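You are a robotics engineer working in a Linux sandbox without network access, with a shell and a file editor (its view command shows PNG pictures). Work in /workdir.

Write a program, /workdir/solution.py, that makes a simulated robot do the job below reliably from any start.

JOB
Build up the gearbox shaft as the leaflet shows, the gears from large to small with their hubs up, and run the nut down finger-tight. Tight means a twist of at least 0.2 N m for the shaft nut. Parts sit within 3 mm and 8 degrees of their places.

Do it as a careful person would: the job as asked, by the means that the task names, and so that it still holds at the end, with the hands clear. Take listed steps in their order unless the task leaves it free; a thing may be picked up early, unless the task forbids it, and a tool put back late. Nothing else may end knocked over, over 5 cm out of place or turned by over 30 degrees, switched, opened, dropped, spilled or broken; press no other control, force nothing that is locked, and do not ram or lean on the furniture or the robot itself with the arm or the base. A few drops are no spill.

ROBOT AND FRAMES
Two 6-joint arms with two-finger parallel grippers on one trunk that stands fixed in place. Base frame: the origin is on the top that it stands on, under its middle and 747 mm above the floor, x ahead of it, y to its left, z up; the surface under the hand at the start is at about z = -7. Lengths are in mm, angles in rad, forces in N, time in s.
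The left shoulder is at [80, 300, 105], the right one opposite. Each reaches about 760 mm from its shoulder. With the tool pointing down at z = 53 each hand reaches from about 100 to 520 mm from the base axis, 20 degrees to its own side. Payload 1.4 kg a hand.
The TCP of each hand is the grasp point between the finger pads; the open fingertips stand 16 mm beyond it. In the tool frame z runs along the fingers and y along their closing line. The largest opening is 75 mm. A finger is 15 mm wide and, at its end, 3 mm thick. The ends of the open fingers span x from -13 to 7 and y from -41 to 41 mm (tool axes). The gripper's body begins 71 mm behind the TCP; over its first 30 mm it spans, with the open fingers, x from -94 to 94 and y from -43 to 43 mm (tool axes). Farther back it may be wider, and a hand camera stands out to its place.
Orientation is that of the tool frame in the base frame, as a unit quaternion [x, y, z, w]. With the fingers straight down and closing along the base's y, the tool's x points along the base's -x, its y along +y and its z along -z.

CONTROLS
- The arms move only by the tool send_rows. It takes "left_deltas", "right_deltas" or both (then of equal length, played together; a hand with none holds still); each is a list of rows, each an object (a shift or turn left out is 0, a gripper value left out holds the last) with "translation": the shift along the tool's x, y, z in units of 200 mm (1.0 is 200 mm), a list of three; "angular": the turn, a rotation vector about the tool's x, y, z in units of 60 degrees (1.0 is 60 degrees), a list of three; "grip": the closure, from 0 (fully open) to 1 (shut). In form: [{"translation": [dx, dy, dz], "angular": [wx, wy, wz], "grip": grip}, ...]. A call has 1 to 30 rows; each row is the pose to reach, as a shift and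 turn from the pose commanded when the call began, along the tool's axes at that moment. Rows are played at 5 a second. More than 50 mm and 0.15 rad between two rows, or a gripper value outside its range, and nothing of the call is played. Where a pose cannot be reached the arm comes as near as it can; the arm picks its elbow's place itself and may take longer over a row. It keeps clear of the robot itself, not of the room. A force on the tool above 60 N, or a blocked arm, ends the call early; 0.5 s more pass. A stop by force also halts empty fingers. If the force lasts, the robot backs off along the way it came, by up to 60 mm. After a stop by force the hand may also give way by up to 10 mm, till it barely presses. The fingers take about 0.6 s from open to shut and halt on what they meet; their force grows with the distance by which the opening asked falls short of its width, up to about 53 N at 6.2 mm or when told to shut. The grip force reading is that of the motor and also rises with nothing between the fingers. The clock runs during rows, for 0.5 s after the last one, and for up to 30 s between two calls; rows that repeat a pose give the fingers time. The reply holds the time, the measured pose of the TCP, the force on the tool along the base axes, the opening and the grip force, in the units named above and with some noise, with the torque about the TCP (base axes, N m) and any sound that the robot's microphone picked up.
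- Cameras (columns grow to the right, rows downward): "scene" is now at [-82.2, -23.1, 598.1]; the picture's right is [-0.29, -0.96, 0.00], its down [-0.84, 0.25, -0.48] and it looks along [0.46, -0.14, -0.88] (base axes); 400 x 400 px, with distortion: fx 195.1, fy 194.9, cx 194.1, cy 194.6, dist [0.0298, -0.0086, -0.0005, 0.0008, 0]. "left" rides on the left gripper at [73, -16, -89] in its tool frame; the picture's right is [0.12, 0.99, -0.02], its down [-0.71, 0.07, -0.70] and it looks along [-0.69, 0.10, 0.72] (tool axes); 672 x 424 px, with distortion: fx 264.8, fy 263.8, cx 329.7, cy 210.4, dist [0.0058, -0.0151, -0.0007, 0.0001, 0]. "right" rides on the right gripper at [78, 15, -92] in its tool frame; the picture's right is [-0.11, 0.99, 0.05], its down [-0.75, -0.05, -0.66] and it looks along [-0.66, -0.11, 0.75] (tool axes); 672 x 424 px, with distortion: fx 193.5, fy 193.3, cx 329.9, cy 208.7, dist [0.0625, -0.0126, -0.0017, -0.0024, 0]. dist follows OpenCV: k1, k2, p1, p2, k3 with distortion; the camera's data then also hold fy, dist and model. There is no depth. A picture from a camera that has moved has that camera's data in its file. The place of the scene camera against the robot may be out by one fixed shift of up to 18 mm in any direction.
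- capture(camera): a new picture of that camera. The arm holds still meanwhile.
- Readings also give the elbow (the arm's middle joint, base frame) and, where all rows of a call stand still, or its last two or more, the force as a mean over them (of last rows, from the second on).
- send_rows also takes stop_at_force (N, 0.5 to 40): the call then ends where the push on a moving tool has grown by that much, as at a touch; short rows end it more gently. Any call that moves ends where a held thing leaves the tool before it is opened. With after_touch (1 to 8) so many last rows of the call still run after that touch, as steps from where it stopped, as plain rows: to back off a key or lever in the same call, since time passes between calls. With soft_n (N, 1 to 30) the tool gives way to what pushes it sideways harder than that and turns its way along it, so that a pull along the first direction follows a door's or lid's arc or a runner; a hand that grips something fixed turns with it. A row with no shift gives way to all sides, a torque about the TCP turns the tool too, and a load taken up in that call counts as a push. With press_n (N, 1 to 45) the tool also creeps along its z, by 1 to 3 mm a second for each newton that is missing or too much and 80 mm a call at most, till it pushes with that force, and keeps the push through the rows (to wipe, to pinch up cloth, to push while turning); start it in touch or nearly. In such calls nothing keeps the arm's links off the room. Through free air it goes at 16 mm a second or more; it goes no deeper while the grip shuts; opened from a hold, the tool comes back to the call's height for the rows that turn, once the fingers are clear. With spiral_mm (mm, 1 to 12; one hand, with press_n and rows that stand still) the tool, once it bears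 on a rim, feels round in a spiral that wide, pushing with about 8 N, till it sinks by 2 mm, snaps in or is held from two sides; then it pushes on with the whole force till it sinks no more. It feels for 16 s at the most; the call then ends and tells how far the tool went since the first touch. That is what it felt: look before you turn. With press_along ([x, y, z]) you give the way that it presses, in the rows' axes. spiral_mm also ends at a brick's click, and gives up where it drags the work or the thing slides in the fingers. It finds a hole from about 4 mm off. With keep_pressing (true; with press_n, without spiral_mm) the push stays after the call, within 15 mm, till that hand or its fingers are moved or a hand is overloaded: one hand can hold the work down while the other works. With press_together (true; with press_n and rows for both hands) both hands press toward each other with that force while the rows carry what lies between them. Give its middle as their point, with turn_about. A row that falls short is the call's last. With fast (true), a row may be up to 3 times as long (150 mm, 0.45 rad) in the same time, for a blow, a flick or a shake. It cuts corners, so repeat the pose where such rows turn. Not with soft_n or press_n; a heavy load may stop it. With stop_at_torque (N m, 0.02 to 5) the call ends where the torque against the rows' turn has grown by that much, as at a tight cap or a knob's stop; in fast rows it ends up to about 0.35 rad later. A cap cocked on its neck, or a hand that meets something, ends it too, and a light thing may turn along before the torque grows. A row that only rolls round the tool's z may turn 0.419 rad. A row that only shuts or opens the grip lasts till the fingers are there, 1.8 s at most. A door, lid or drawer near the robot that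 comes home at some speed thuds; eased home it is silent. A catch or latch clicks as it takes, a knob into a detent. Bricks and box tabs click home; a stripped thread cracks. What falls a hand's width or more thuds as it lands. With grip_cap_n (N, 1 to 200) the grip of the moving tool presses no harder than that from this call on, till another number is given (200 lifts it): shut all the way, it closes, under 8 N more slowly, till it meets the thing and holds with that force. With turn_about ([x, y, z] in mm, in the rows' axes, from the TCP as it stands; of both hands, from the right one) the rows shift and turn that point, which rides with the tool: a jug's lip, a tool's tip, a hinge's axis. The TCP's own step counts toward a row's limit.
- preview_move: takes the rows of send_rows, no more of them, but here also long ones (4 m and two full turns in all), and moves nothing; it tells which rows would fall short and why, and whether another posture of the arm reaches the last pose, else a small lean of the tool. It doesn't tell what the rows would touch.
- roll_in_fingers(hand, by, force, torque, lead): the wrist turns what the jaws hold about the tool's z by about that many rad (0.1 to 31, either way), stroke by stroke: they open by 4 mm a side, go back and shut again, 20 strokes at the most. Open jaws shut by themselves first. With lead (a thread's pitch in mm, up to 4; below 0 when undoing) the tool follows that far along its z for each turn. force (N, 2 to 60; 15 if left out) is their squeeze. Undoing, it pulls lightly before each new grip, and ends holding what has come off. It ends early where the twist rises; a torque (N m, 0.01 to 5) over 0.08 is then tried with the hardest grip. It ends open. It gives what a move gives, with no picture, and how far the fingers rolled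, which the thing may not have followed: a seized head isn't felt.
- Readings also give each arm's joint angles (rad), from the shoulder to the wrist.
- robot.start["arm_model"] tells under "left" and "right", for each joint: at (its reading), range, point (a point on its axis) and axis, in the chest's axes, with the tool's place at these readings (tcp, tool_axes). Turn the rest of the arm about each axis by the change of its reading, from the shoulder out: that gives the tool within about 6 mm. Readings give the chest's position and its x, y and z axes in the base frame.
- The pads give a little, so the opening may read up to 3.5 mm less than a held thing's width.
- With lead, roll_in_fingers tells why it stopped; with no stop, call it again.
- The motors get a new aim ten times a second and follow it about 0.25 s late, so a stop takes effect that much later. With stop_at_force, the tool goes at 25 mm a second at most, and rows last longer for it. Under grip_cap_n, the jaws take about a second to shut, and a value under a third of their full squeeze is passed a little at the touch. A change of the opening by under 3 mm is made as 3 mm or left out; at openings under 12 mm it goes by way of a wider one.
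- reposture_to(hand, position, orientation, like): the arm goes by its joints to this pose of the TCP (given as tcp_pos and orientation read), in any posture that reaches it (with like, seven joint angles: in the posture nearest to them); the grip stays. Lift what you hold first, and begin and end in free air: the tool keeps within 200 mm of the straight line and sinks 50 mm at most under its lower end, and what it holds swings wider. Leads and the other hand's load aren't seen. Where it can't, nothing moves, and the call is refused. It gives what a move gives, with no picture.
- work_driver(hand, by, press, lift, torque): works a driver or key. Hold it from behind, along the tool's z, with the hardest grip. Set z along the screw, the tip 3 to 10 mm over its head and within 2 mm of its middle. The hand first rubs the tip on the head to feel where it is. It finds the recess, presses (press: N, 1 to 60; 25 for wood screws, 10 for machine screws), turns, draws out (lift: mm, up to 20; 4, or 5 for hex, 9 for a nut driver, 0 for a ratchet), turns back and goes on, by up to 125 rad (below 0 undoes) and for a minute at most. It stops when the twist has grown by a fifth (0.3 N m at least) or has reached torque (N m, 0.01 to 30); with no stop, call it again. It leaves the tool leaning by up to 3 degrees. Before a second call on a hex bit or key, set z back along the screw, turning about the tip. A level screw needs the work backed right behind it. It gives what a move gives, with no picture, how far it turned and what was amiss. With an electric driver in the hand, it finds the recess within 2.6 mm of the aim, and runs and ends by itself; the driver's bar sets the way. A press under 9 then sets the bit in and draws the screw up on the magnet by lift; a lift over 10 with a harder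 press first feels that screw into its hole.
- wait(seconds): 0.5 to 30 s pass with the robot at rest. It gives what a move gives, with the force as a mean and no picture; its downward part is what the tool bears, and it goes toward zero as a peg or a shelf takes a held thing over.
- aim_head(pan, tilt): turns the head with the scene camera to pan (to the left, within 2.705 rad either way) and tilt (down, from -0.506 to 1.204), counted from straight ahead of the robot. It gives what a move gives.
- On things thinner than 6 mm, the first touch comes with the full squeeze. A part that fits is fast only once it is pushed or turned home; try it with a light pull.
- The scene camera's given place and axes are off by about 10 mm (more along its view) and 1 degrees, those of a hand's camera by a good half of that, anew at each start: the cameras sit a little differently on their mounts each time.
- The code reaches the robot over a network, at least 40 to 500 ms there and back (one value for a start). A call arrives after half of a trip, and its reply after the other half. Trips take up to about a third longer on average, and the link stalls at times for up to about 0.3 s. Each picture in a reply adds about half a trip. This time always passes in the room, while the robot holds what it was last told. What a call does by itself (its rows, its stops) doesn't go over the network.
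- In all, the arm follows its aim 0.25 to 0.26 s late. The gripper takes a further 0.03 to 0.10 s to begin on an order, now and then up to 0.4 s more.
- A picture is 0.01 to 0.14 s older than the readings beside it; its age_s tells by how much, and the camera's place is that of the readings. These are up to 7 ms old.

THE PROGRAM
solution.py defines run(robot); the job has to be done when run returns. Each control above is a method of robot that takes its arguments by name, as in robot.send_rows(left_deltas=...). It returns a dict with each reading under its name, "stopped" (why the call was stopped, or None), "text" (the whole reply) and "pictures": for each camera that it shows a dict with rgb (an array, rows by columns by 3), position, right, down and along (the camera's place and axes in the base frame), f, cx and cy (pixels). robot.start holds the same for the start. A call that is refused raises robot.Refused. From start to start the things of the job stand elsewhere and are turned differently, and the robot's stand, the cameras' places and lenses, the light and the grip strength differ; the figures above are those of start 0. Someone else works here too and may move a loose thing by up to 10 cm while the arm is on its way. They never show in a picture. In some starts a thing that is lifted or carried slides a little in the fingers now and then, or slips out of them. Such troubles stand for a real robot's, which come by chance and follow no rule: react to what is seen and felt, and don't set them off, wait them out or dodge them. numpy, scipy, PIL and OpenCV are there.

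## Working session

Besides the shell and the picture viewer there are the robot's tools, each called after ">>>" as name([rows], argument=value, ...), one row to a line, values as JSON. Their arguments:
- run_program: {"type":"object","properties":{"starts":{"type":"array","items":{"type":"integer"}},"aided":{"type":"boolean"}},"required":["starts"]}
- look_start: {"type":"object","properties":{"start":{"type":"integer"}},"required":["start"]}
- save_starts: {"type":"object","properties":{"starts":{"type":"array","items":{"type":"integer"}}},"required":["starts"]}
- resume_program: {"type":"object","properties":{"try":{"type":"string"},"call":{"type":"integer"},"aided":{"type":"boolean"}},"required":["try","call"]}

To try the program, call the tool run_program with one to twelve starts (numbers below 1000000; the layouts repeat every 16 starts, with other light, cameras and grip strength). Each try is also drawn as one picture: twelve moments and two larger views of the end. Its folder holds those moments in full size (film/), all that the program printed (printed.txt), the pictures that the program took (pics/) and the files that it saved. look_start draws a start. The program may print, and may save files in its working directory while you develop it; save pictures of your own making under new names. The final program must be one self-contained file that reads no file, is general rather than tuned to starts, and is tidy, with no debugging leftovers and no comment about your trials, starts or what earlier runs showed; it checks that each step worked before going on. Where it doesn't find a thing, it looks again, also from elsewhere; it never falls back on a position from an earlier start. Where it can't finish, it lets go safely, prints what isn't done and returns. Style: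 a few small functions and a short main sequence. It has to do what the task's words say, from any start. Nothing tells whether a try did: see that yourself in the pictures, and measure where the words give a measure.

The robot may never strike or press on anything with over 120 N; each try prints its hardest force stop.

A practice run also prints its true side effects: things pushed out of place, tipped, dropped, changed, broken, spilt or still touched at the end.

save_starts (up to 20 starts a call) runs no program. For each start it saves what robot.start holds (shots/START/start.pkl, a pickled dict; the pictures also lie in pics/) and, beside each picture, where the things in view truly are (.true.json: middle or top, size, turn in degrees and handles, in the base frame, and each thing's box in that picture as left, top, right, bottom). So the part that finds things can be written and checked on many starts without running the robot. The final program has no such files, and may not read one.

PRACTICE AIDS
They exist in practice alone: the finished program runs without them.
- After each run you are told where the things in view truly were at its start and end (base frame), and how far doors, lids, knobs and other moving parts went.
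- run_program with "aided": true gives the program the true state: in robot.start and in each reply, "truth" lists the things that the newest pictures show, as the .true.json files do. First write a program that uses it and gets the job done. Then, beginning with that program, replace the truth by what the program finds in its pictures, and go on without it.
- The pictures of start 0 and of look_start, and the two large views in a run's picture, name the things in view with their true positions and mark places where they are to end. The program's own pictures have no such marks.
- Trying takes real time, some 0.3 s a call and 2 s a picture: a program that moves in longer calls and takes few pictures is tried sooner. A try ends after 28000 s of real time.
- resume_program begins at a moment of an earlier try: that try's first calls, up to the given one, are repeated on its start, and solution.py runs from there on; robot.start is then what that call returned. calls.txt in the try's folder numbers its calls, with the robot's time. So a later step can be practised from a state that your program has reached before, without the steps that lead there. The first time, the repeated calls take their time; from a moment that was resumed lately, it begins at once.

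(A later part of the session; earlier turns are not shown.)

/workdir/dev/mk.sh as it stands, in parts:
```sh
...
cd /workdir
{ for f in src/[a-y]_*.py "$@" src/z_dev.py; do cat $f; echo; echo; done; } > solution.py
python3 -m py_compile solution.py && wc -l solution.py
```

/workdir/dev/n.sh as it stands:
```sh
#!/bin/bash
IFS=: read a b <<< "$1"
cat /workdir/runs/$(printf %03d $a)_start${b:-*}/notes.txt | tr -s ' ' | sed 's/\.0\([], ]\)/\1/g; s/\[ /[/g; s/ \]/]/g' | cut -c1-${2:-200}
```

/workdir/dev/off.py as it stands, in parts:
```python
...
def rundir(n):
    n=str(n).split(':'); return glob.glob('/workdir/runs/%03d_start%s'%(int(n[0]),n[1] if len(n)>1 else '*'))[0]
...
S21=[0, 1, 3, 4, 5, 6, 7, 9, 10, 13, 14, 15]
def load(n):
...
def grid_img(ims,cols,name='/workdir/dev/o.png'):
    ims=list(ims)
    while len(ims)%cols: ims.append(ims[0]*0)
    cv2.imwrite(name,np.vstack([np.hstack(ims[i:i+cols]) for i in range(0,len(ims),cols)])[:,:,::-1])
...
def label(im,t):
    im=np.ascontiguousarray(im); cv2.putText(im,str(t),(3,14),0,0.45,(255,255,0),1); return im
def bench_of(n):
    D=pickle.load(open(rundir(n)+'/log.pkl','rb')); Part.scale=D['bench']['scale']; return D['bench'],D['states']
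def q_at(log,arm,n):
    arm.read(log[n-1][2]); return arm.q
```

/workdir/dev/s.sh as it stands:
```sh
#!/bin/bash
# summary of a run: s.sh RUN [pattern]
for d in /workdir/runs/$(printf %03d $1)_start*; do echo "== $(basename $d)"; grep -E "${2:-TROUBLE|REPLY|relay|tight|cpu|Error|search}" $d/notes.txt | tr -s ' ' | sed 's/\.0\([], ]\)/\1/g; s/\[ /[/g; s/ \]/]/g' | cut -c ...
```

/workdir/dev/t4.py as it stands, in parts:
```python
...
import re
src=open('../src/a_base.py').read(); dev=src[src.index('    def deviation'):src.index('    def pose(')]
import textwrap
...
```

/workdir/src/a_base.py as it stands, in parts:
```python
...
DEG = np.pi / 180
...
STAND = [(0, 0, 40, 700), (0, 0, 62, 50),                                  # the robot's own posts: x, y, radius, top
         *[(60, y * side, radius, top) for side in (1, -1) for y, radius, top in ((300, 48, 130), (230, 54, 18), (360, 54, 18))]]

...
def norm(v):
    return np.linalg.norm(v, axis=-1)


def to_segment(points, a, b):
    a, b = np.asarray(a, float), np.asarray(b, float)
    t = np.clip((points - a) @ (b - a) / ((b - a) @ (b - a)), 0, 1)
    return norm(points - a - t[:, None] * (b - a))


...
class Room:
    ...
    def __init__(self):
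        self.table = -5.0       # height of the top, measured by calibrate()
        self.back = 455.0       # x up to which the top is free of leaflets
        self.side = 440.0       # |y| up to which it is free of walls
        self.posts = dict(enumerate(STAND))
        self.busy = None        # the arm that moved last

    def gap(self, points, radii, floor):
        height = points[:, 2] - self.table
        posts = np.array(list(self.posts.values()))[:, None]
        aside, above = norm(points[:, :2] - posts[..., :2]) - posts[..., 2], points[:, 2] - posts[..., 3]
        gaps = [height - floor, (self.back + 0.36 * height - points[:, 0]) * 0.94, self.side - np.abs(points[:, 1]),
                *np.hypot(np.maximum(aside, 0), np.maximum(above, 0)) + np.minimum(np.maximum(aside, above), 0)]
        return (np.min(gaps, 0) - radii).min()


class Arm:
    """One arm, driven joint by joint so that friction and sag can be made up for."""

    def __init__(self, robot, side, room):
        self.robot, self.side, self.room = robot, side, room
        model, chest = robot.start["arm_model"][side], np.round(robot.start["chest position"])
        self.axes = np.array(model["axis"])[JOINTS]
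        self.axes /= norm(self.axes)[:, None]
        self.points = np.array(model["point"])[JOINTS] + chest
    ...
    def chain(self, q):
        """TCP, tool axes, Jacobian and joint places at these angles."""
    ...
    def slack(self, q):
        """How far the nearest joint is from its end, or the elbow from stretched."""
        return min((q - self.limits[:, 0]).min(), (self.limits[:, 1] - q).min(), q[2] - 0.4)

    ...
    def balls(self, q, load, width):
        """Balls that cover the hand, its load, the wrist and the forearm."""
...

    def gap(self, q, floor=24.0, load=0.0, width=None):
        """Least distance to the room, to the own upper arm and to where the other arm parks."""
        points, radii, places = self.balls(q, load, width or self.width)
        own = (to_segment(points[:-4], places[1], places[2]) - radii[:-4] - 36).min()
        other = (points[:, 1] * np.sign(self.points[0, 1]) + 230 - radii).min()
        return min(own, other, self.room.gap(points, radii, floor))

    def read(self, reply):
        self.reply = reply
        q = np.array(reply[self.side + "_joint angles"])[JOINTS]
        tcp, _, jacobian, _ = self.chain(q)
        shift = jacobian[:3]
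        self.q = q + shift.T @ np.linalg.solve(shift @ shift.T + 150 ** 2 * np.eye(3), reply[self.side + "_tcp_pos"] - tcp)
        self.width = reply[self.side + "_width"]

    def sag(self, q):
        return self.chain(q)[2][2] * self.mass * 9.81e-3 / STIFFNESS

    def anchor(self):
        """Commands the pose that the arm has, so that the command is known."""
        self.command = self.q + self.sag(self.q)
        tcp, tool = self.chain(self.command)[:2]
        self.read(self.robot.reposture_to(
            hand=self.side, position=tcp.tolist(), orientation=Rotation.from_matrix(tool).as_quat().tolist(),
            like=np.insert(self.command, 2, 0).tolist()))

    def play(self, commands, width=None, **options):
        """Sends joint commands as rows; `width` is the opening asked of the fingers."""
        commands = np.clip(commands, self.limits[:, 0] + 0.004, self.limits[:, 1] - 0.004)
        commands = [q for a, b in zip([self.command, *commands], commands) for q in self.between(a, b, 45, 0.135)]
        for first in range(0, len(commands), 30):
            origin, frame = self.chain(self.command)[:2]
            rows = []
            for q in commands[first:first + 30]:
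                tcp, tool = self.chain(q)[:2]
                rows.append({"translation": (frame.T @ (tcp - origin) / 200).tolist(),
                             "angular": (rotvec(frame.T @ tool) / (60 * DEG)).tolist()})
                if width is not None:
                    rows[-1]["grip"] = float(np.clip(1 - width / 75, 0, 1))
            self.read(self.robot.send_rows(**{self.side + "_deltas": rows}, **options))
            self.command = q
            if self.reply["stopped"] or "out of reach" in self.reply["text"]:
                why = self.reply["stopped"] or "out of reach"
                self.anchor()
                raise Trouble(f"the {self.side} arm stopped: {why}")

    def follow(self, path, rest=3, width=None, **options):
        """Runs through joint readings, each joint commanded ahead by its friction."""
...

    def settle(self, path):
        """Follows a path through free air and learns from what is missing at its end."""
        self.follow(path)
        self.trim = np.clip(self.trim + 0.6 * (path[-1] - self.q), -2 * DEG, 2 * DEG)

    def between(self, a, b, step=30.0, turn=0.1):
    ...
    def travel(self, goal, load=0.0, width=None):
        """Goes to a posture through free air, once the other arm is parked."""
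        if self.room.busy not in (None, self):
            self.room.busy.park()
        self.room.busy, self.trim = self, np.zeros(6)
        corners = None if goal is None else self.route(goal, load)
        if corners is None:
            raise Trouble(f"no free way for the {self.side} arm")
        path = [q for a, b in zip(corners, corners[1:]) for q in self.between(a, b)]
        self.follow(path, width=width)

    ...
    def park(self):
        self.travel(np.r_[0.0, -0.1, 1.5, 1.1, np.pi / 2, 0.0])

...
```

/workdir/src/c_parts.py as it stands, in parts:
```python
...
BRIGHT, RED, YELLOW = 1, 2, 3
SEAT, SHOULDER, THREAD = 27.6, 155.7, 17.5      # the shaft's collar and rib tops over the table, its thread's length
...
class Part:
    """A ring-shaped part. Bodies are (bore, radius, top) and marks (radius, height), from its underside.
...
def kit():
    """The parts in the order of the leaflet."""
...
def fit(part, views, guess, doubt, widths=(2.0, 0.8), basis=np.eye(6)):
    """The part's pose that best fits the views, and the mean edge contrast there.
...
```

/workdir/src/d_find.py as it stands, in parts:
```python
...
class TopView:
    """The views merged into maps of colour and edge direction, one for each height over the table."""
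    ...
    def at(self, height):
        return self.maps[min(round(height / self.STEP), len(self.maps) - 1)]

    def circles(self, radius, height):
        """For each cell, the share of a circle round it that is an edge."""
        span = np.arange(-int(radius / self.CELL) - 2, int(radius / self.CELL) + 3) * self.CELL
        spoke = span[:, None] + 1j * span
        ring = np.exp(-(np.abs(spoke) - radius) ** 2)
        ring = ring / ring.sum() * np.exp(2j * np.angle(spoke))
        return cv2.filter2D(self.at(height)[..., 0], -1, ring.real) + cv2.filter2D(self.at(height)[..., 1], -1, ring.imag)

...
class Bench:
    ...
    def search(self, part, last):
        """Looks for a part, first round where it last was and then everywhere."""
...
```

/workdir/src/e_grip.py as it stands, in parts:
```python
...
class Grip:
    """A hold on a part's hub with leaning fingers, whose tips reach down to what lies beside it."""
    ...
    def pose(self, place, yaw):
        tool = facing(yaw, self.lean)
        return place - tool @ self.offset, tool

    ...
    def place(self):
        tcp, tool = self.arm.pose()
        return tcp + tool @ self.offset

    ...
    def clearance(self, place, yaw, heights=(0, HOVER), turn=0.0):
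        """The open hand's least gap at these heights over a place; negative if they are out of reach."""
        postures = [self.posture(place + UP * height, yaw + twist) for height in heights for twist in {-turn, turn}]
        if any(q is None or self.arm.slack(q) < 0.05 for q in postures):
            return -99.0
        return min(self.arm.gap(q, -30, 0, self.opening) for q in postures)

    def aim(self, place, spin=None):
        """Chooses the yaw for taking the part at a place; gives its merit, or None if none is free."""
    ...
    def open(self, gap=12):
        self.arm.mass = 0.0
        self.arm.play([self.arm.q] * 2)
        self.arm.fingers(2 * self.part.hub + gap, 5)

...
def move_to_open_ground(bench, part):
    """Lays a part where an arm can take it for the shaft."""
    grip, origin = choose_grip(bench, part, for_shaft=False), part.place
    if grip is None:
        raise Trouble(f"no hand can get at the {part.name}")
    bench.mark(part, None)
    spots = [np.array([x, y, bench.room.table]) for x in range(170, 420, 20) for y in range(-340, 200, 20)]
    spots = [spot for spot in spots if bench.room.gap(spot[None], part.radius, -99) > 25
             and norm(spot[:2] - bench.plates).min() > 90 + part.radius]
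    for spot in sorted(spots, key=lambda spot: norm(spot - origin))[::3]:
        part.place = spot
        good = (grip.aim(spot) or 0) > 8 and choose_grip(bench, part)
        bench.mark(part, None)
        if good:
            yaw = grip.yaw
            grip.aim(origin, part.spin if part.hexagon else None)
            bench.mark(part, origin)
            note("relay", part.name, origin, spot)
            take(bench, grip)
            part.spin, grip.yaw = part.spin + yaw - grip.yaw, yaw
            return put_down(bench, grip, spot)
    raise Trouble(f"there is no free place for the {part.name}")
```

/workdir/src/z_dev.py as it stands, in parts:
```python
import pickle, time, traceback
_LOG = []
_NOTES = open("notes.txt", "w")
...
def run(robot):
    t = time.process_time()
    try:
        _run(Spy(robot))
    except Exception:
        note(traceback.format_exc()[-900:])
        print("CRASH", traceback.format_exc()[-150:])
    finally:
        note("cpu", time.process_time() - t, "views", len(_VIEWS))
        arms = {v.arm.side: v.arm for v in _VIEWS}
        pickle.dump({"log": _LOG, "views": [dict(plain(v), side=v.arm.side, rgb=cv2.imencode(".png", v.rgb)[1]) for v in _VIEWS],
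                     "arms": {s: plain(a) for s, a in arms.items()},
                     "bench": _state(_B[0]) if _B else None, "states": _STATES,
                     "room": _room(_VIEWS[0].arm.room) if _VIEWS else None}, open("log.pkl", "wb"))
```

```bash
cd /workdir && cat > dev/t9.py <<'E'
exec(open('/workdir/dev/off.py').read())
D=pickle.load(open('dev/foot21.pkl','rb')); ims=[]; keep={}
mix = np.array([[0.4, 1.0, 0.6], [0.4, -1.0, 0.6], [0.2, 0.0, -1.2]])
for s in S21:
    room,arms,views,log=load(f'21:{s}')
    top=TopView([v for v in views if v.width<30],room.table)
    i,j=((D[s]-top.grid[0,0,:2])/1.25).astype(int)
    keep[s]=(top.maps[:,i-90:i+100,j-140:j+70].copy(),top.grid[i-90:i+100,j-140:j+70].copy(),np.median(top.at(10)[...,2:],(0,1)))
    m=top.at(10)[i-80:i+90,j-130:j+60,2:]
    rgb=np.clip(np.exp(m@np.linalg.inv(mix))-25,0,255).astype(np.uint8)[::-1,::-1]
    ims.append(label(cv2.resize(rgb,None,fx=1.6,fy=1.6),s))
grid_img(ims,4); pickle.dump(keep,open('dev/tops21.pkl','wb'))
E
python3 dev/t9.py
```

```text
(no output)
```

View /workdir/dev/o.png

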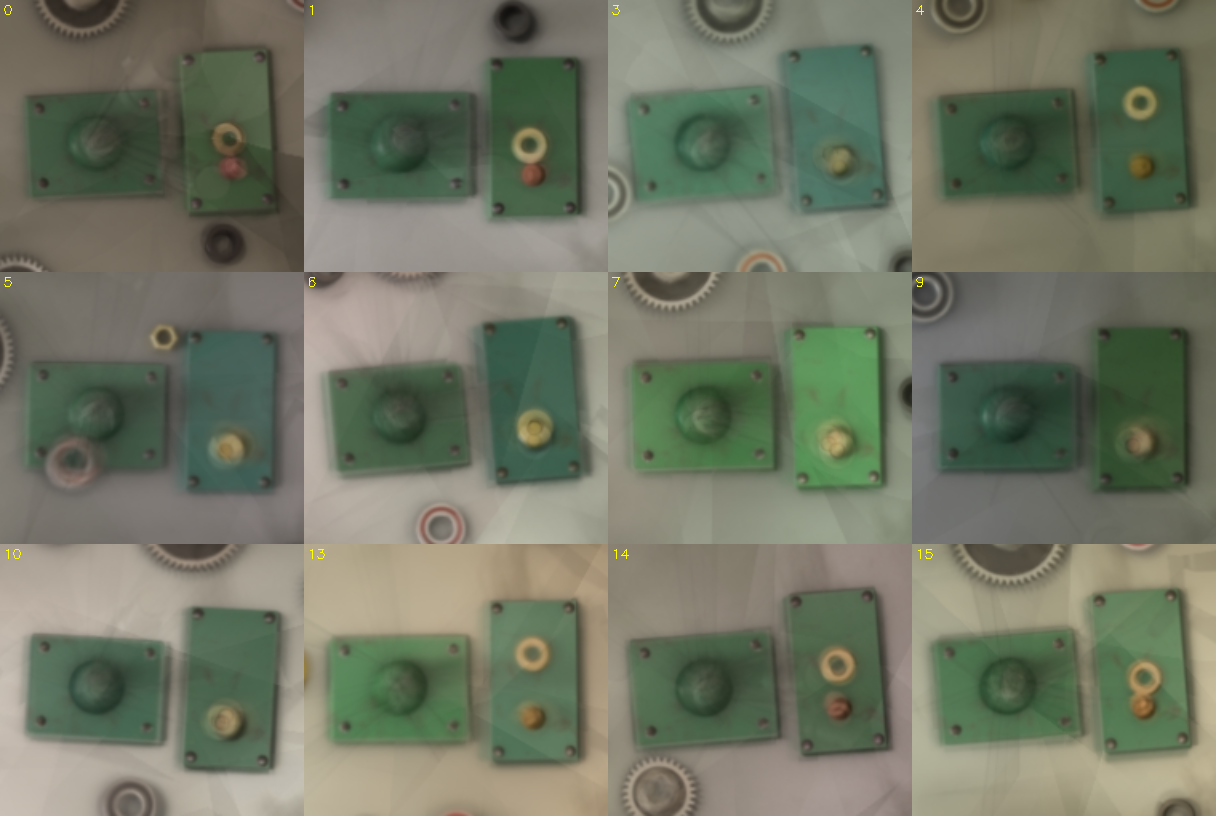

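```bash
cd /workdir && cat > dev/t10.py <<'E'
exec(open('/workdir/dev/off.py').read())
K=pickle.load(open('dev/tops21.pkl','rb')); D=pickle.load(open('dev/foot21.pkl','rb'))
for s in S21:
    R=pickle.load(open(rundir(f'21:{s}')+'/log.pkl','rb'))['room']
    top=TopView.__new__(TopView); top.maps,top.grid,_=K[s]
    out=[]
    for k in (0,1):
        plate=np.array(R['posts'][k][:2])
        far=norm(top.grid[...,:2]-plate); red=top.at(9)[...,2+RED-1+1-0] if 0 else top.at(9)[...,3]
        level=(np.median(red[far<30])+np.percentile(red[far<110],75))/2
        labels=ndimage.label(ndimage.binary_opening(red<level,iterations=3))[0]
        own=labels==np.bincount(labels[far<30])[1:].argmax()+1
        c,size,ang=cv2.minAreaRect(top.grid[own][:,:2])
        out.append((np.round(c-D[s]).tolist(),np.round(size).tolist(),round(ang)))
        if k==0:
            near=norm(top.grid[...,:2]-c)<45
            for rings in ([(8.7,17.5),(5,21)],[(8.7,17.5),(5.5,21)]):
                sc=np.where(near,sum(top.circles(*r) for r in rings),0); p=top.grid.reshape(-1,3)[sc.argmax()][:2]; m=sc.max(); sc[norm(top.grid[...,:2]-p)<8]=0
                out.append(((p-c).round().tolist(),round(float(m),2),round(float(sc.max()),2)))
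    print(s,out)
E
python3 dev/t10.py
```

```text
Traceback (most recent call last):
  File "/workdir/dev/t10.py", line 13, in <module>
    c,size,ang=cv2.minAreaRect(top.grid[own][:,:2])
               ~~~~~~~~~~~~~~~^^^^^^^^^^^^^^^^^^^^^
cv2.error: OpenCV(4.12.0) /io/opencv/modules/imgproc/src/convhull.cpp:143: error: (-215:Assertion failed) total >= 0 && (depth == CV_32F || depth == CV_32S) in function 'convexHull'
```

```bash
cd /workdir && sed -i 's/cv2.minAreaRect(top.grid\[own\]\[:,:2\])/cv2.minAreaRect(top.grid[own][:,:2].copy())/; s/red=top.at(9)\[...,2+RED-1+1-0\] if 0 else top.at(9)\[...,3\]/red=top.at(9)[...,3]/' dev/t10.py && python3 dev/t10.py
```

```text
0 [([8.0, -100.0], [131.0, 82.0], 2), ([-28.0, -5.0], 0.96, 0.67), ([-28.0, -5.0], 0.97, 0.67), ([-1.0, 1.0], [81.0, 106.0], 3)]
1 [([4.0, -104.0], [126.0, 75.0], 0), ([-29.0, -1.0], 1.03, 0.65), ([-29.0, -1.0], 1.05, 0.67), ([-2.0, 2.0], [109.0, 82.0], 90)]
3 [([12.0, -102.0], [127.0, 72.0], 5), ([-28.0, -4.0], 0.74, 0.23), ([-28.0, -4.0], 0.74, 0.23), ([-2.0, 2.0], [83.0, 108.0], 6)]
4 [([9.0, -102.0], [127.0, 75.0], 4), ([-28.0, -3.0], 1.24, 0.69), ([-28.0, -3.0], 1.27, 0.71), ([-1.0, 2.0], [81.0, 107.0], 3)]
5 [([3.0, -103.0], [74.0, 125.0], 89), ([-29.0, -2.0], 0.9, 0.25), ([-29.0, -2.0], 0.92, 0.26), ([-1.0, 1.0], [111.0, 83.0], 89)]
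6 [([12.0, -104.0], [126.0, 70.0], 4), ([-28.0, -2.0], 0.98, 0.29), ([-28.0, -2.0], 0.99, 0.29), ([-4.0, 0.0], [83.0, 104.0], 6)]
7 [([6.0, -102.0], [74.0, 126.0], 90), ([-28.0, -3.0], 0.94, 0.22), ([-28.0, -3.0], 0.92, 0.23), ([-1.0, -1.0], [112.0, 85.0], 90)]
9 [([5.0, -102.0], [72.0, 125.0], 90), ([-28.0, -2.0], 0.8, 0.28), ([-28.0, -2.0], 0.8, 0.3), ([-1.0, 1.0], [105.0, 82.0], 90)]
10 [([-2.0, -106.0], [69.0, 125.0], 87), ([-28.0, 2.0], 0.81, 0.26), ([-28.0, 2.0], 0.81, 0.26), ([-2.0, -1.0], [106.0, 80.0], 87)]
13 [([4.0, -104.0], [125.0, 71.0], 0), ([-28.0, -1.0], 1.17, 0.63), ([-28.0, -1.0], 1.2, 0.64), ([-2.0, 1.0], [108.0, 80.0], 90)]
14 [([12.0, -104.0], [125.0, 72.0], 5), ([-28.0, -3.0], 1.09, 0.59), ([-28.0, -3.0], 1.12, 0.62), ([-2.0, -0.0], [85.0, 113.0], 5)]
15 [([12.0, -105.0], [126.0, 70.0], 4), ([-29.0, -2.0], 1.13, 0.66), ([-29.0, -2.0], 1.14, 0.67), ([-0.0, 1.0], [82.0, 110.0], 5)]
```

```bash
cd /workdir && python3 - <<'E'
exec(open('/workdir/dev/off.py').read())
room,arms,views,log=load('23:0'); b,_=bench_of('23:0'); a=arms['left']; tip=b['tips'][0]
for n in range(398,411):
    q=q_at(log,a,n); tcp,T=a.pose()
    print(n,tcp+T@(2.9,0,16.2)-tip,a.width,q,round(a.slack(q),2))
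E
dev/s.sh 23 "feel|regrip|=====" 90 | awk '/=====/{printf "\n%s %s %s:",$3,$4,$5} /^==/{printf "\n%s",$0} /feel/{gsub(/[][]/,""); printf " %s>%d",$4,$7} /regrip/{printf " R%d",$3}'
```

```text
398 [-0.32  0.81  2.97] 16.9 [1.16 0.57 0.85 1.27 1.85 0.54] 0.27
399 [-1.35  1.37 -5.04] 16.9 [1.16 0.53 0.94 1.2  1.85 0.54] 0.34
400 [-1.45  1.26 -5.04] 16.9 [1.14 0.49 1.02 1.12 1.75 0.37] 0.41
401 [-1.47  1.26 -5.07] 16.9 [1.12 0.46 1.06 1.08 1.66 0.19] 0.46
402 [-1.1   1.47 -5.14] 16.9 [1.09 0.46 1.07 1.07 1.55 0.03] 0.47
403 [-0.85  1.72 -5.7 ] 16.9 [ 1.07  0.46  1.07  1.07  1.45 -0.14] 0.47
404 [-0.38  1.74 -5.83] 16.9 [ 1.05  0.48  1.04  1.11  1.34 -0.32] 0.43
405 [-0.21  2.   -5.76] 16.9 [ 1.02  0.53  0.96  1.18  1.25 -0.49] 0.35
406 [-0.68  1.9  -5.6 ] 16.9 [ 1.03  0.52  0.97  1.18  1.25 -0.49] 0.36
407 [-0.56  1.87 -5.66] 34.0 [ 1.02  0.52  0.97  1.18  1.25 -0.49] 0.36
408 [-1.57 -0.07  6.41] 34.0 [1.16 0.53 0.91 1.21 1.85 0.53] 0.32
409 [-2.5   2.16  5.77] 0.0 [1.16 0.53 0.91 1.22 1.85 0.53] 0.31
410 [-2.03  2.41  6.1 ] 0.0 [1.16 0.53 0.91 1.22 1.85 0.53] 0.32

== 023_start0
large bearing : 2.5>-8 4>-30
large gear : 2.5>-8 4>-18 9>-18 14>-18 R-8
medium splined gear: 2.5>-9 4>-28
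brass sleeve : 2.5>-7 4>-29
medium plain gear: 2.5>-8 4>-29
small gear : 2.5>-9 4>-22 9>-22 14>-22 R-8
black spacer : 2.5>-8 4>-28
small bearing : 2.5>-9 4>-19 9>-19 14>-19 R-2 6>-19 R-2 6>-19 R-2 6>-19 R-2 6>-20 R-2 6>-20 R-2 6>-20 R-2 6>-20 R-2 6>-20 R-2 6>-20 R-7
washer  : 2.5>-5
nut  : 2.5>-4
== 023_start1
large bearing : 2.5>-10 4>-21 9>-21 14>-21 R-8
large gear : 2.5>-9 4>-20 9>-20 14>-20 R-8
medium splined gear: 2.5>-10 4>-23 9>-22 14>-23 R-8
brass sleeve : 2.5>-16 4>-20 9>-20 14>-20 R-8
medium plain gear: 2.5>-9 4>-30
small gear : 2.5>3 4>3 5.5>3 7>3 2.5>-9 4>-20 9>-20 14>-20 R-8
black spacer : 2.5>-17 4>-20 9>-20 14>-20 R-7
small bearing : 2.5>-9 4>-20 9>-20 14>-20 R-7
washer  :
== 023_start3
large bearing : 2.5>-9 4>-29
large gear : 2.5>-11 4>-19 9>-19 14>-19 R-7
medium splined gear: 2.5>-9 4>-20 9>-20 14>-20 R-8
brass sleeve : 2.5>-10 4>-20 9>-20 14>-20 R-8
medium plain gear: 2.5>-9 4>-31
small gear : 2.5>-14 4>-23 9>-23 14>-23 R-7
black spacer : 2.5>-9 4>-29
small bearing : 2.5>-10 4>-20 9>-24 14>-26
washer  : 2.5>-9
nut  :
== 023_start4
large bearing : 2.5>-9 4>-26
large gear : 2.5>-10 4>-19 9>-19 14>-25
medium splined gear: 2.5>-9 4>-20 9>-20 14>-20 R-1 6>-20 R-8
brass sleeve : 2.5>-8 4>-22 9>-22 14>-22 R-8
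medium plain gear: 2.5>-8 4>-19 9>-19 14>-19 R-8
small gear :
== 023_start5
== 023_start6
large bearing :
```

```bash
cd /workdir && cat > dev/f.sh <<'E'
#!/bin/bash
/workdir/dev/n.sh $1 ${4:-150} | awk -F'[][]' -v a=$2 -v b=$3 '$2>=a && $2<=b' | grep -v -E "located|REPLY"
E
chmod +x dev/f.sh; dev/f.sh 23:0 300 360; dev/s.sh 23 "held|lifted|above" 80 | grep -v -E "REPLY|TROUB" | sed 's/ T.*//' | awk '/held/{gsub(/[][]/," "); printf "\nH %s %s t%.0f c%s",$7,$9,$10,$11} /lifted/{gsub(/[][]/," "); printf " | %s %s t%.0f c%s",$4,$6,$7,$8} /above/{gsub(/[][]/," "); printf " | %s %s t%.0f c%s",$4,$6,$10,$11}'
```

```text
[301] feel 9 2.5 [-1.38 -0.82 -9.09] T[269, -130, 165] y-42 t0
[303] feel 29.89 4 [0.42 0.03 -19.1] T[271, -129, 155] y-42 t2
[304] feel 29.89 9 [0.98 0.74 -19.] T[270, -128, 155] y-42 t1
[305] feel 29.89 14 [-0.24 1.49 -19.44] T[270, -128, 155] y-42 t0
[308] regrip -2.07 [-0.55 1.9 -18.66] T[268, -130, 145] y-43 t1
[310] feel 29.89 6 [1.19 1.19 -19.87] T[269, -129, 145] y-47 t0
[313] regrip -2.07 [1.04 1.66 -18.82] T[269, -129, 145] y-47 t0
[315] feel 29.89 6 [0.94 0.92 -19.65] T[269, -130, 145] y-52 t0
[318] regrip -2.07 [1.03 0.86 -18.94] T[269, -130, 145] y-52 t0
[320] feel 29.89 6 [1.15 0.94 -19.81] T[269, -130, 145] y-57 t0
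[325] regrip -2.07 [-0.2 -0.12 -19.37] T[269, -129, 145] y-58 t0
[327] feel 29.89 6 [-0.05 -0.24 -20.24] T[269, -130, 145] y-63 t0
[330] regrip -2.07 [0.14 -0.48 -19.9] T[269, -130, 145] y-63 t0
[332] feel 29.89 6 [-0.35 0.26 -20.13] T[269, -130, 145] y-68 t0
[335] regrip -2.07 [-0.39 0.33 -19.43] T[269, -130, 145] y-69 t0
[337] feel 29.89 6 [-0.09 0.14 -20.13] T[269, -130, 145] y-73 t0
[340] regrip -2.07 [0.28 -0.33 -19.52] T[269, -130, 145] y-74 t0
[342] feel 29.89 6 [-0.28 0.59 -20.14] T[269, -130, 145] y-78 t0
[345] regrip -2.07 [-0.31 0.53 -19.4] T[269, -130, 145] y-79 t0
[347] feel 29.89 6 [-0.06 0.49 -20.28] T[269, -130, 145] y-84 t0
[350] regrip -2.07 [-0.03 0.12 -19.46] T[269, -130, 145] y-84 t0
[352] feel 29.89 6 [-0.02 0.44 -20.18] T[269, -130, 145] y-88 t0
[357] regrip -7.87 [-1.66 2.02 -17.24] T[269, -130, 147] y-89 t6

H 0.17 0.62 t0 c0.53 | -0.54 1.39 t0 c0.51 | -0.08 0.99 t1 c0.57
H 0.81 3.85 t2 c0.43 | 0.69 3.9 t1 c0.39 | 0.54 3.67 t1 c0.43
H 0.48 1.65 t0 c0.47 | 1.33 0.86 t1 c0.43 | 0.43 1.7 t0 c0.42
H -0.33 1.19 t0 c0.54 | -0.24 1.1 t2 c0.5 | -0.34 1.32 t2 c0.52
H 0.67 0.31 t1 c0.44 | 0.48 0.55 t1 c0.39 | 0.07 0.94 t0 c0.44
H -0.04 0.44 t2 c0.42 | -0.53 1.08 t2 c0.41 | 0.15 0.39 t2 c0.42
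H -0.46 0.85 t1 c0.44 | -0.95 1.53 t1 c0.44 | -0.79 1.42 t2 c0.49
H 0.35 2.08 t6 c0.47 | -0.25 0.41 t0 c0.51 | -0.93 0.97 t1 c0.53
H -0.73 0.18 t1 c0.51 | -1.63 1.57 t-2 c0.43 | -1.67 1.34 t1 c0.44
H -0.73 -0.65 t8 c0.58 | -0.47 -1.15 t8 c0.55 | -0.59 -1.3 t5 c0.53
H -0.44 1.14 t0 c0.59 | -0.61 1.36 t1 c0.57 | -0.65 1.48 t0 c0.46
H 0.33 1.4 t1 c0.46 | -0.13 1.52 t0 c0.44 | 0.09 0.96 t-0 c0.34
H -0. 1.81 t1 c0.48 | 0.39 1.45 t1 c0.5 | 0.38 1.32 t1 c0.46
H -1.32 1.32 t1 c0.54 | -1.75 1.73 t0 c0.5 | -1.42 1.38 t1 c0.51
H -1.31 1.13 t2 c0.45 | -1.89 1.6 t1 c0.43 | -2.19 1.99 t1 c0.36
H 0.28 3.7 t10 c0.32 | -0.22 0.53 t1 c0.35 | -0.04 0.56 t2 c0.34
H 0.5 3.45 t9 c0.31 | 0.12 0.72 t2 c0.35 | 0.1 0.69 t1 c0.34
H -1.71 2.74 t2 c0.6 | -2.27 3.33 t2 c0.59 | -1.02 1.95 t2 c0.51
H -1.17 2.73 t1 c0.5 | -0.83 2.26 t1 c0.49 | -0.64 2.06 t1 c0.53
H -1.68 2.32 t-0 c0.56 | -1.29 1.88 t-0 c0.51 | -1.35 1.99 t0 c0.52
H -0.09 1.01 t2 c0.35 | -1.06 0.47 t-0 c0.29 | -1.06 0.98 t-0 c0.4
H 1.08 2.37 t2 c0.37 | 0.18 2.87 t0 c0.35 | 0.44 2.69 t1 c0.39
H -1.15 3.47 t1 c0.53 | -0.93 3.25 t2 c0.48 | -1.37 3.71 t2 c0.51
H -0.15 1.85 t2 c0.48 | -0.67 2.27 t1 c0.45 | -0.5 2.2 t1 c0.41
H 0.45 0.35 t2 c0.44 | 0.24 0.45 t2 c0.39 | 0.02 0.93 t2 c0.32
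H -1.51 1.98 t2 c0.48 | -1.77 2.19 t2 c0.44 | -1.83 2.31 t2 c0.45
H 0.09 0.35 t0 c0.55 | -0.11 0.47 t-0 c0.49 | -0.56 1.03 t0 c0.42
H -0.75 1.72 t-0 c0.49 | -1.46 2.42 t2 c0.4 | -1.28 2.36 t0 c0.38
H -2.78 2.41 t1 c0.32 | -1.49 0.66 t-1 c0.39
H -0.8 1.42 t1 c0.62 | -0.89 1.49 t0 c0.58 | -1.28 1.86 t0 c0.52
H -0.13 1.44 t0 c0.4 | -0.01 1.16 t0 c0.36 | 0.98 0.99 t2 c0.36
H -0.17 1.19 t-0 c0.43 | -0.45 1.43 t-1 c0.4 | 0.01 0.75 t-0 c0.39
H -0.05 1.3 t0 c0.56 | -1.05 2.25 t-0 c0.64 | -0.81 2.73 t-2 c0.52
H -0.91 1.47 t1 c0.45 | -0.99 1.54 t1 c0.41 | -0.03 0.73 t2 c0.35
H -1.26 0.81 t1 c0.52 | -0.87 3.26 t2 c0.51
H -0.26 1.02 t-1 c0.58 | -0.22 0.97 t-0 c0.51
```

```bash
cd /workdir && python3 - <<'E'
s=open('src/a_base.py').read()
a=s.index('    def gap(self, points, radii, floor):'); b=s.index('class Arm:')
s=s[:a]+'''    def gap(self, points, radii, level=None):
        """Least distance of balls to the room. With a level, all that is no higher may be touched."""
        posts = np.array(list(self.posts.values()))
        aside = [*(norm(points[:, :2] - posts[:, None, :2]) - posts[:, 2:3]),
                 *((np.abs((points[:, :2] - middle) @ turn) - half).max(1) for middle, turn, half, _ in self.slabs)]
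        tops = np.r_[posts[:, 3], [slab[3] for slab in self.slabs]]
        above, height = points[:, 2] - tops[:, None], points[:, 2] - self.table
        gaps = np.hypot(np.maximum(aside, 0), np.maximum(above, 0)) + np.minimum(np.maximum(aside, above), 0)
        gaps = [*gaps, height - 24] if level is None else gaps[tops > level + 2]
        walls = (self.back + 0.36 * height - points[:, 0]) * 0.94, self.side - np.abs(points[:, 1])
        return (np.min([*gaps, *walls], 0) - radii).min()


'''+s[b:]
s=s.replace('''        self.busy = None ''','''        self.slabs = []         # flat plates: middle, axes, half sizes, top
        self.busy = None ''')
s=s.replace("((300, 48, 130), (230, 54, 18), (360, 54, 18))","((300, 60, 200), (230, 54, 18), (360, 54, 18))")
a=s.index('    def gap(self, q, floor'); b=s.index('    def read(self')
s=s[:a]+'''    def gap(self, q, load=0.0, width=None, level=None):
        """Least distance to the room, to the own upper arm and to where the other arm parks."""
        points, radii, places = self.balls(q, load, width or self.width)
        own = (to_segment(points[:-4], places[1], places[2]) - radii[:-4] - 54).min()
        other = (np.maximum(points[:, 1] * np.sign(self.points[0, 1]) + 230, 200 - points[:, 2]) - radii).min()
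        return min(own, other, self.room.gap(points, radii, level))

'''+s[b:]
a=s.index('    def anchor(self'); b=s.index('    def play(self')
s=s[:a]+'''    def anchor(self):
        """Commands the pose that the arm has, so that the command is known."""
        self.command = self.q + self.sag(self.q)
        tcp, tool = self.chain(self.command)[:2]
        try:
            self.read(self.robot.reposture_to(
                hand=self.side, position=tcp.tolist(), orientation=Rotation.from_matrix(tool).as_quat().tolist(),
                like=np.insert(self.command, 2, 0).tolist()))
        except self.robot.Refused:
            self.command = self.q

'''+s[b:]
s=s.replace('''            self.room.busy.park()
''','''            self.room.busy.park()
            self.anchor()
''')
s=s.replace('''    def settle(self, path):
        """Follows a path through free air and learns from what is missing at its end."""
        self.follow(path)
        self.trim = np.clip(self.trim + 0.6 * (path[-1] - self.q), -2 * DEG, 2 * DEG)
''','''    def settle(self, path, within=3.0):
        """Follows a path through free air and makes up for what is missing at its end."""
        for _ in range(4):
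            self.follow(path)
            self.trim = np.clip(self.trim + 0.6 * (path[-1] - self.q), -2 * DEG, 2 * DEG)
            path = path[-1:]
            _SETTLE.append((_, self.chain(self.q)[0] - self.chain(path[0])[0]))
            if norm(self.chain(path[0])[0] - self.chain(self.q)[0]) < within:
                return
''')
open('src/a_base.py','w').write(s)
s=open('src/z_dev.py').read()
s=s.replace("_LOG = []","_LOG, _SETTLE = [], []").replace('{"log": _LOG,','{"log": _LOG, "settle": _SETTLE,')
open('src/z_dev.py','w').write(s)
s=open('src/e_grip.py').read()
s=s.replace("self.arm.gap(q, -30, 0, self.opening)","self.arm.gap(q, 0, self.opening, place[2] + self.part.ledge)")
s=s.replace("bench.room.gap(spot[None], part.radius, -99)","bench.room.gap(spot[None], part.radius, spot[2])")
open('src/e_grip.py','w').write(s)
E
cat > dev/t11.py <<'E'
exec(open('/workdir/dev/off.py').read())
room,arms,views,log=load('23:4'); room.posts=dict(enumerate(STAND)); room.slabs=[]; room.back=500; room.side=520
part=kit()[int(sys.argv[1])]
for x in range(260,30,-20):
    row=''
    for y in range(340,-1,-20):
        c='  .'
        for side,lean in [('left',20),('left',14),('left',8),('right',26),('right',32),('right',37),('left',-5),('left',-20),('left',-35),('left',-50)]:
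            g=Grip(arms[side],part,lean*DEG)
            if g.aim(np.array([x,y,room.table])) is not None: c=side[0]+str(lean); break
        row+='%5s'%c
    print('%4d'%x,row)
print('    ',''.join('%5d'%y for y in range(340,-1,-20)))
E
time python3 dev/t11.py 5
```

```text
 260   l20  l20  l20  l20  l20  l20  l20  l20  l20  l20  l20  l20  l20  l20  l20  l20  l20  l20
 240   l20  l20  l20  l20  l20  l20  l20  l20  l20  l20  l20  l20  l20  l20  l20  l20  l20  l20
 220   l20  l20  l20  l20  l20  l20  l20  l20  l20  l20  l20  l20  l20  l20  l20  l20  l20  l20
 200   l20  l20  l20  l20  l20  l20  l20  l20  l20  l20  l20  l20  l20  l20  l20  l20  l20  l20
 180   l20  l14  l14  l14  l20  l20  l20  l20  l20  l20  l20  l20  l20  l20  l20  l20  l20  l20
 160   l-5 l-20 l-20 l-20  l-5   l8  l20  l20  l20  l20  l20  l20  l20  l20  l20  l20  l20  l20
 140     .    .    .    . l-35 l-20   l8  l20  l20  l20  l20  l20  l20  l20  l20  l20  l20  l20
 120     .    .    .    .    .    . l-20   l8  l20  l20  l20  l20  l20  l20  l20  l20  l20  l20
 100     .    .    .    .    .    .    .    .  r26  l20  l20  l20  l20  l20  l20  l20  l14  r26
  80     .    .    .    .    .    .    .    .    .  l14  l20  l20  l20  l20  r32 l-35 l-35  r37
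  60     .    .    .    .    .    .    .    .    .  r26  l20  l20  l20  r37 l-35 l-50    .    .
  40     .    .    .    .    .    .    .    .    .    .  l20  l20  l20 l-35    .    .    .    .
       340  320  300  280  260  240  220  200  180  160  140  120  100   80   60   40   20    0
real	1m12.549s
user	1m11.662s
sys	0m0.095s
```

```bash
cd /workdir && cat > dev/t12.py <<'E'
exec(open('/workdir/dev/off.py').read())
import re
P=[[] for _ in range(10)];A=[[] for _ in range(10)];H=[[] for _ in range(10)]
for r in sys.argv[1:]:
    room,arms,views,log=load(r); b,_=bench_of(r); parts=kit(); k=-1; tip=b['tips'][0]
    for l in open(rundir(r)+'/notes.txt'):
        if '=====' in l: k+=1
        m=re.search(r'seat \[([\d, ]+)\]',l)
        if m:
            vs=[views[int(i)] for i in m.group(1).split(',')]
            def c(j,z=None):
                z=z or room.table+SEAT*Part.scale+sum(p.height for p in parts[:j])
                return round(fit(parts[j],vs,np.r_[b['axis'],z,0,0,0],[.7,.7,1,0,0,.5*(j==9)],(1.2,.8))[1]*100)
            P[k].append(c(k)); H[k].append((c(k,tip[2]-20),c(k,tip[2]-2)))
            if k<9: A[k+1].append(c(k+1))
for k in range(10): print(parts[k].name,'present',P[k],'absent',A[k],'hang',H[k])
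E
python3 dev/t12.py 22 23:0 23:1 23:3 23:4
```

```text
large bearing present [48, 45, 40, 42, 44] absent [] hang [(11, 11), (13, 10), (12, 12), (10, 12), (11, 12)]
large gear present [38, 38, 30, 37, 32] absent [12, 12, 11, 13, 12] hang [(10, 10), (10, 9), (9, 13), (8, 12), (11, 10)]
medium splined gear present [36, 36, 36, 35, 36] absent [15, 15, 15, 13, 13] hang [(8, 15), (9, 9), (15, 19), (7, 13), (10, 17)]
brass sleeve present [35, 40, 35, 38, 38] absent [15, 16, 14, 14, 17] hang [(10, 11), (13, 10), (19, 26), (9, 12), (13, 17)]
medium plain gear present [31, 32, 26, 31, 27] absent [17, 17, 15, 17, 16] hang [(9, 10), (11, 9), (9, 12), (8, 12), (10, 11)]
small gear present [29, 31, 25, 24] absent [16, 15, 14, 13, 15] hang [(7, 16), (10, 8), (10, 12), (10, 10)]
black spacer present [29, 32, 30, 26] absent [16, 19, 15, 17] hang [(11, 15), (13, 11), (20, 24), (14, 13)]
small bearing present [39, 41, 36, 40] absent [13, 15, 13, 14] hang [(26, 14), (28, 9), (16, 24), (30, 12)]
washer present [37, 33, 31] absent [28, 35, 30, 29] hang [(37, 18), (33, 18), (31, 15)]
nut present [28] absent [19, 21, 19] hang [(28, 17)]
```

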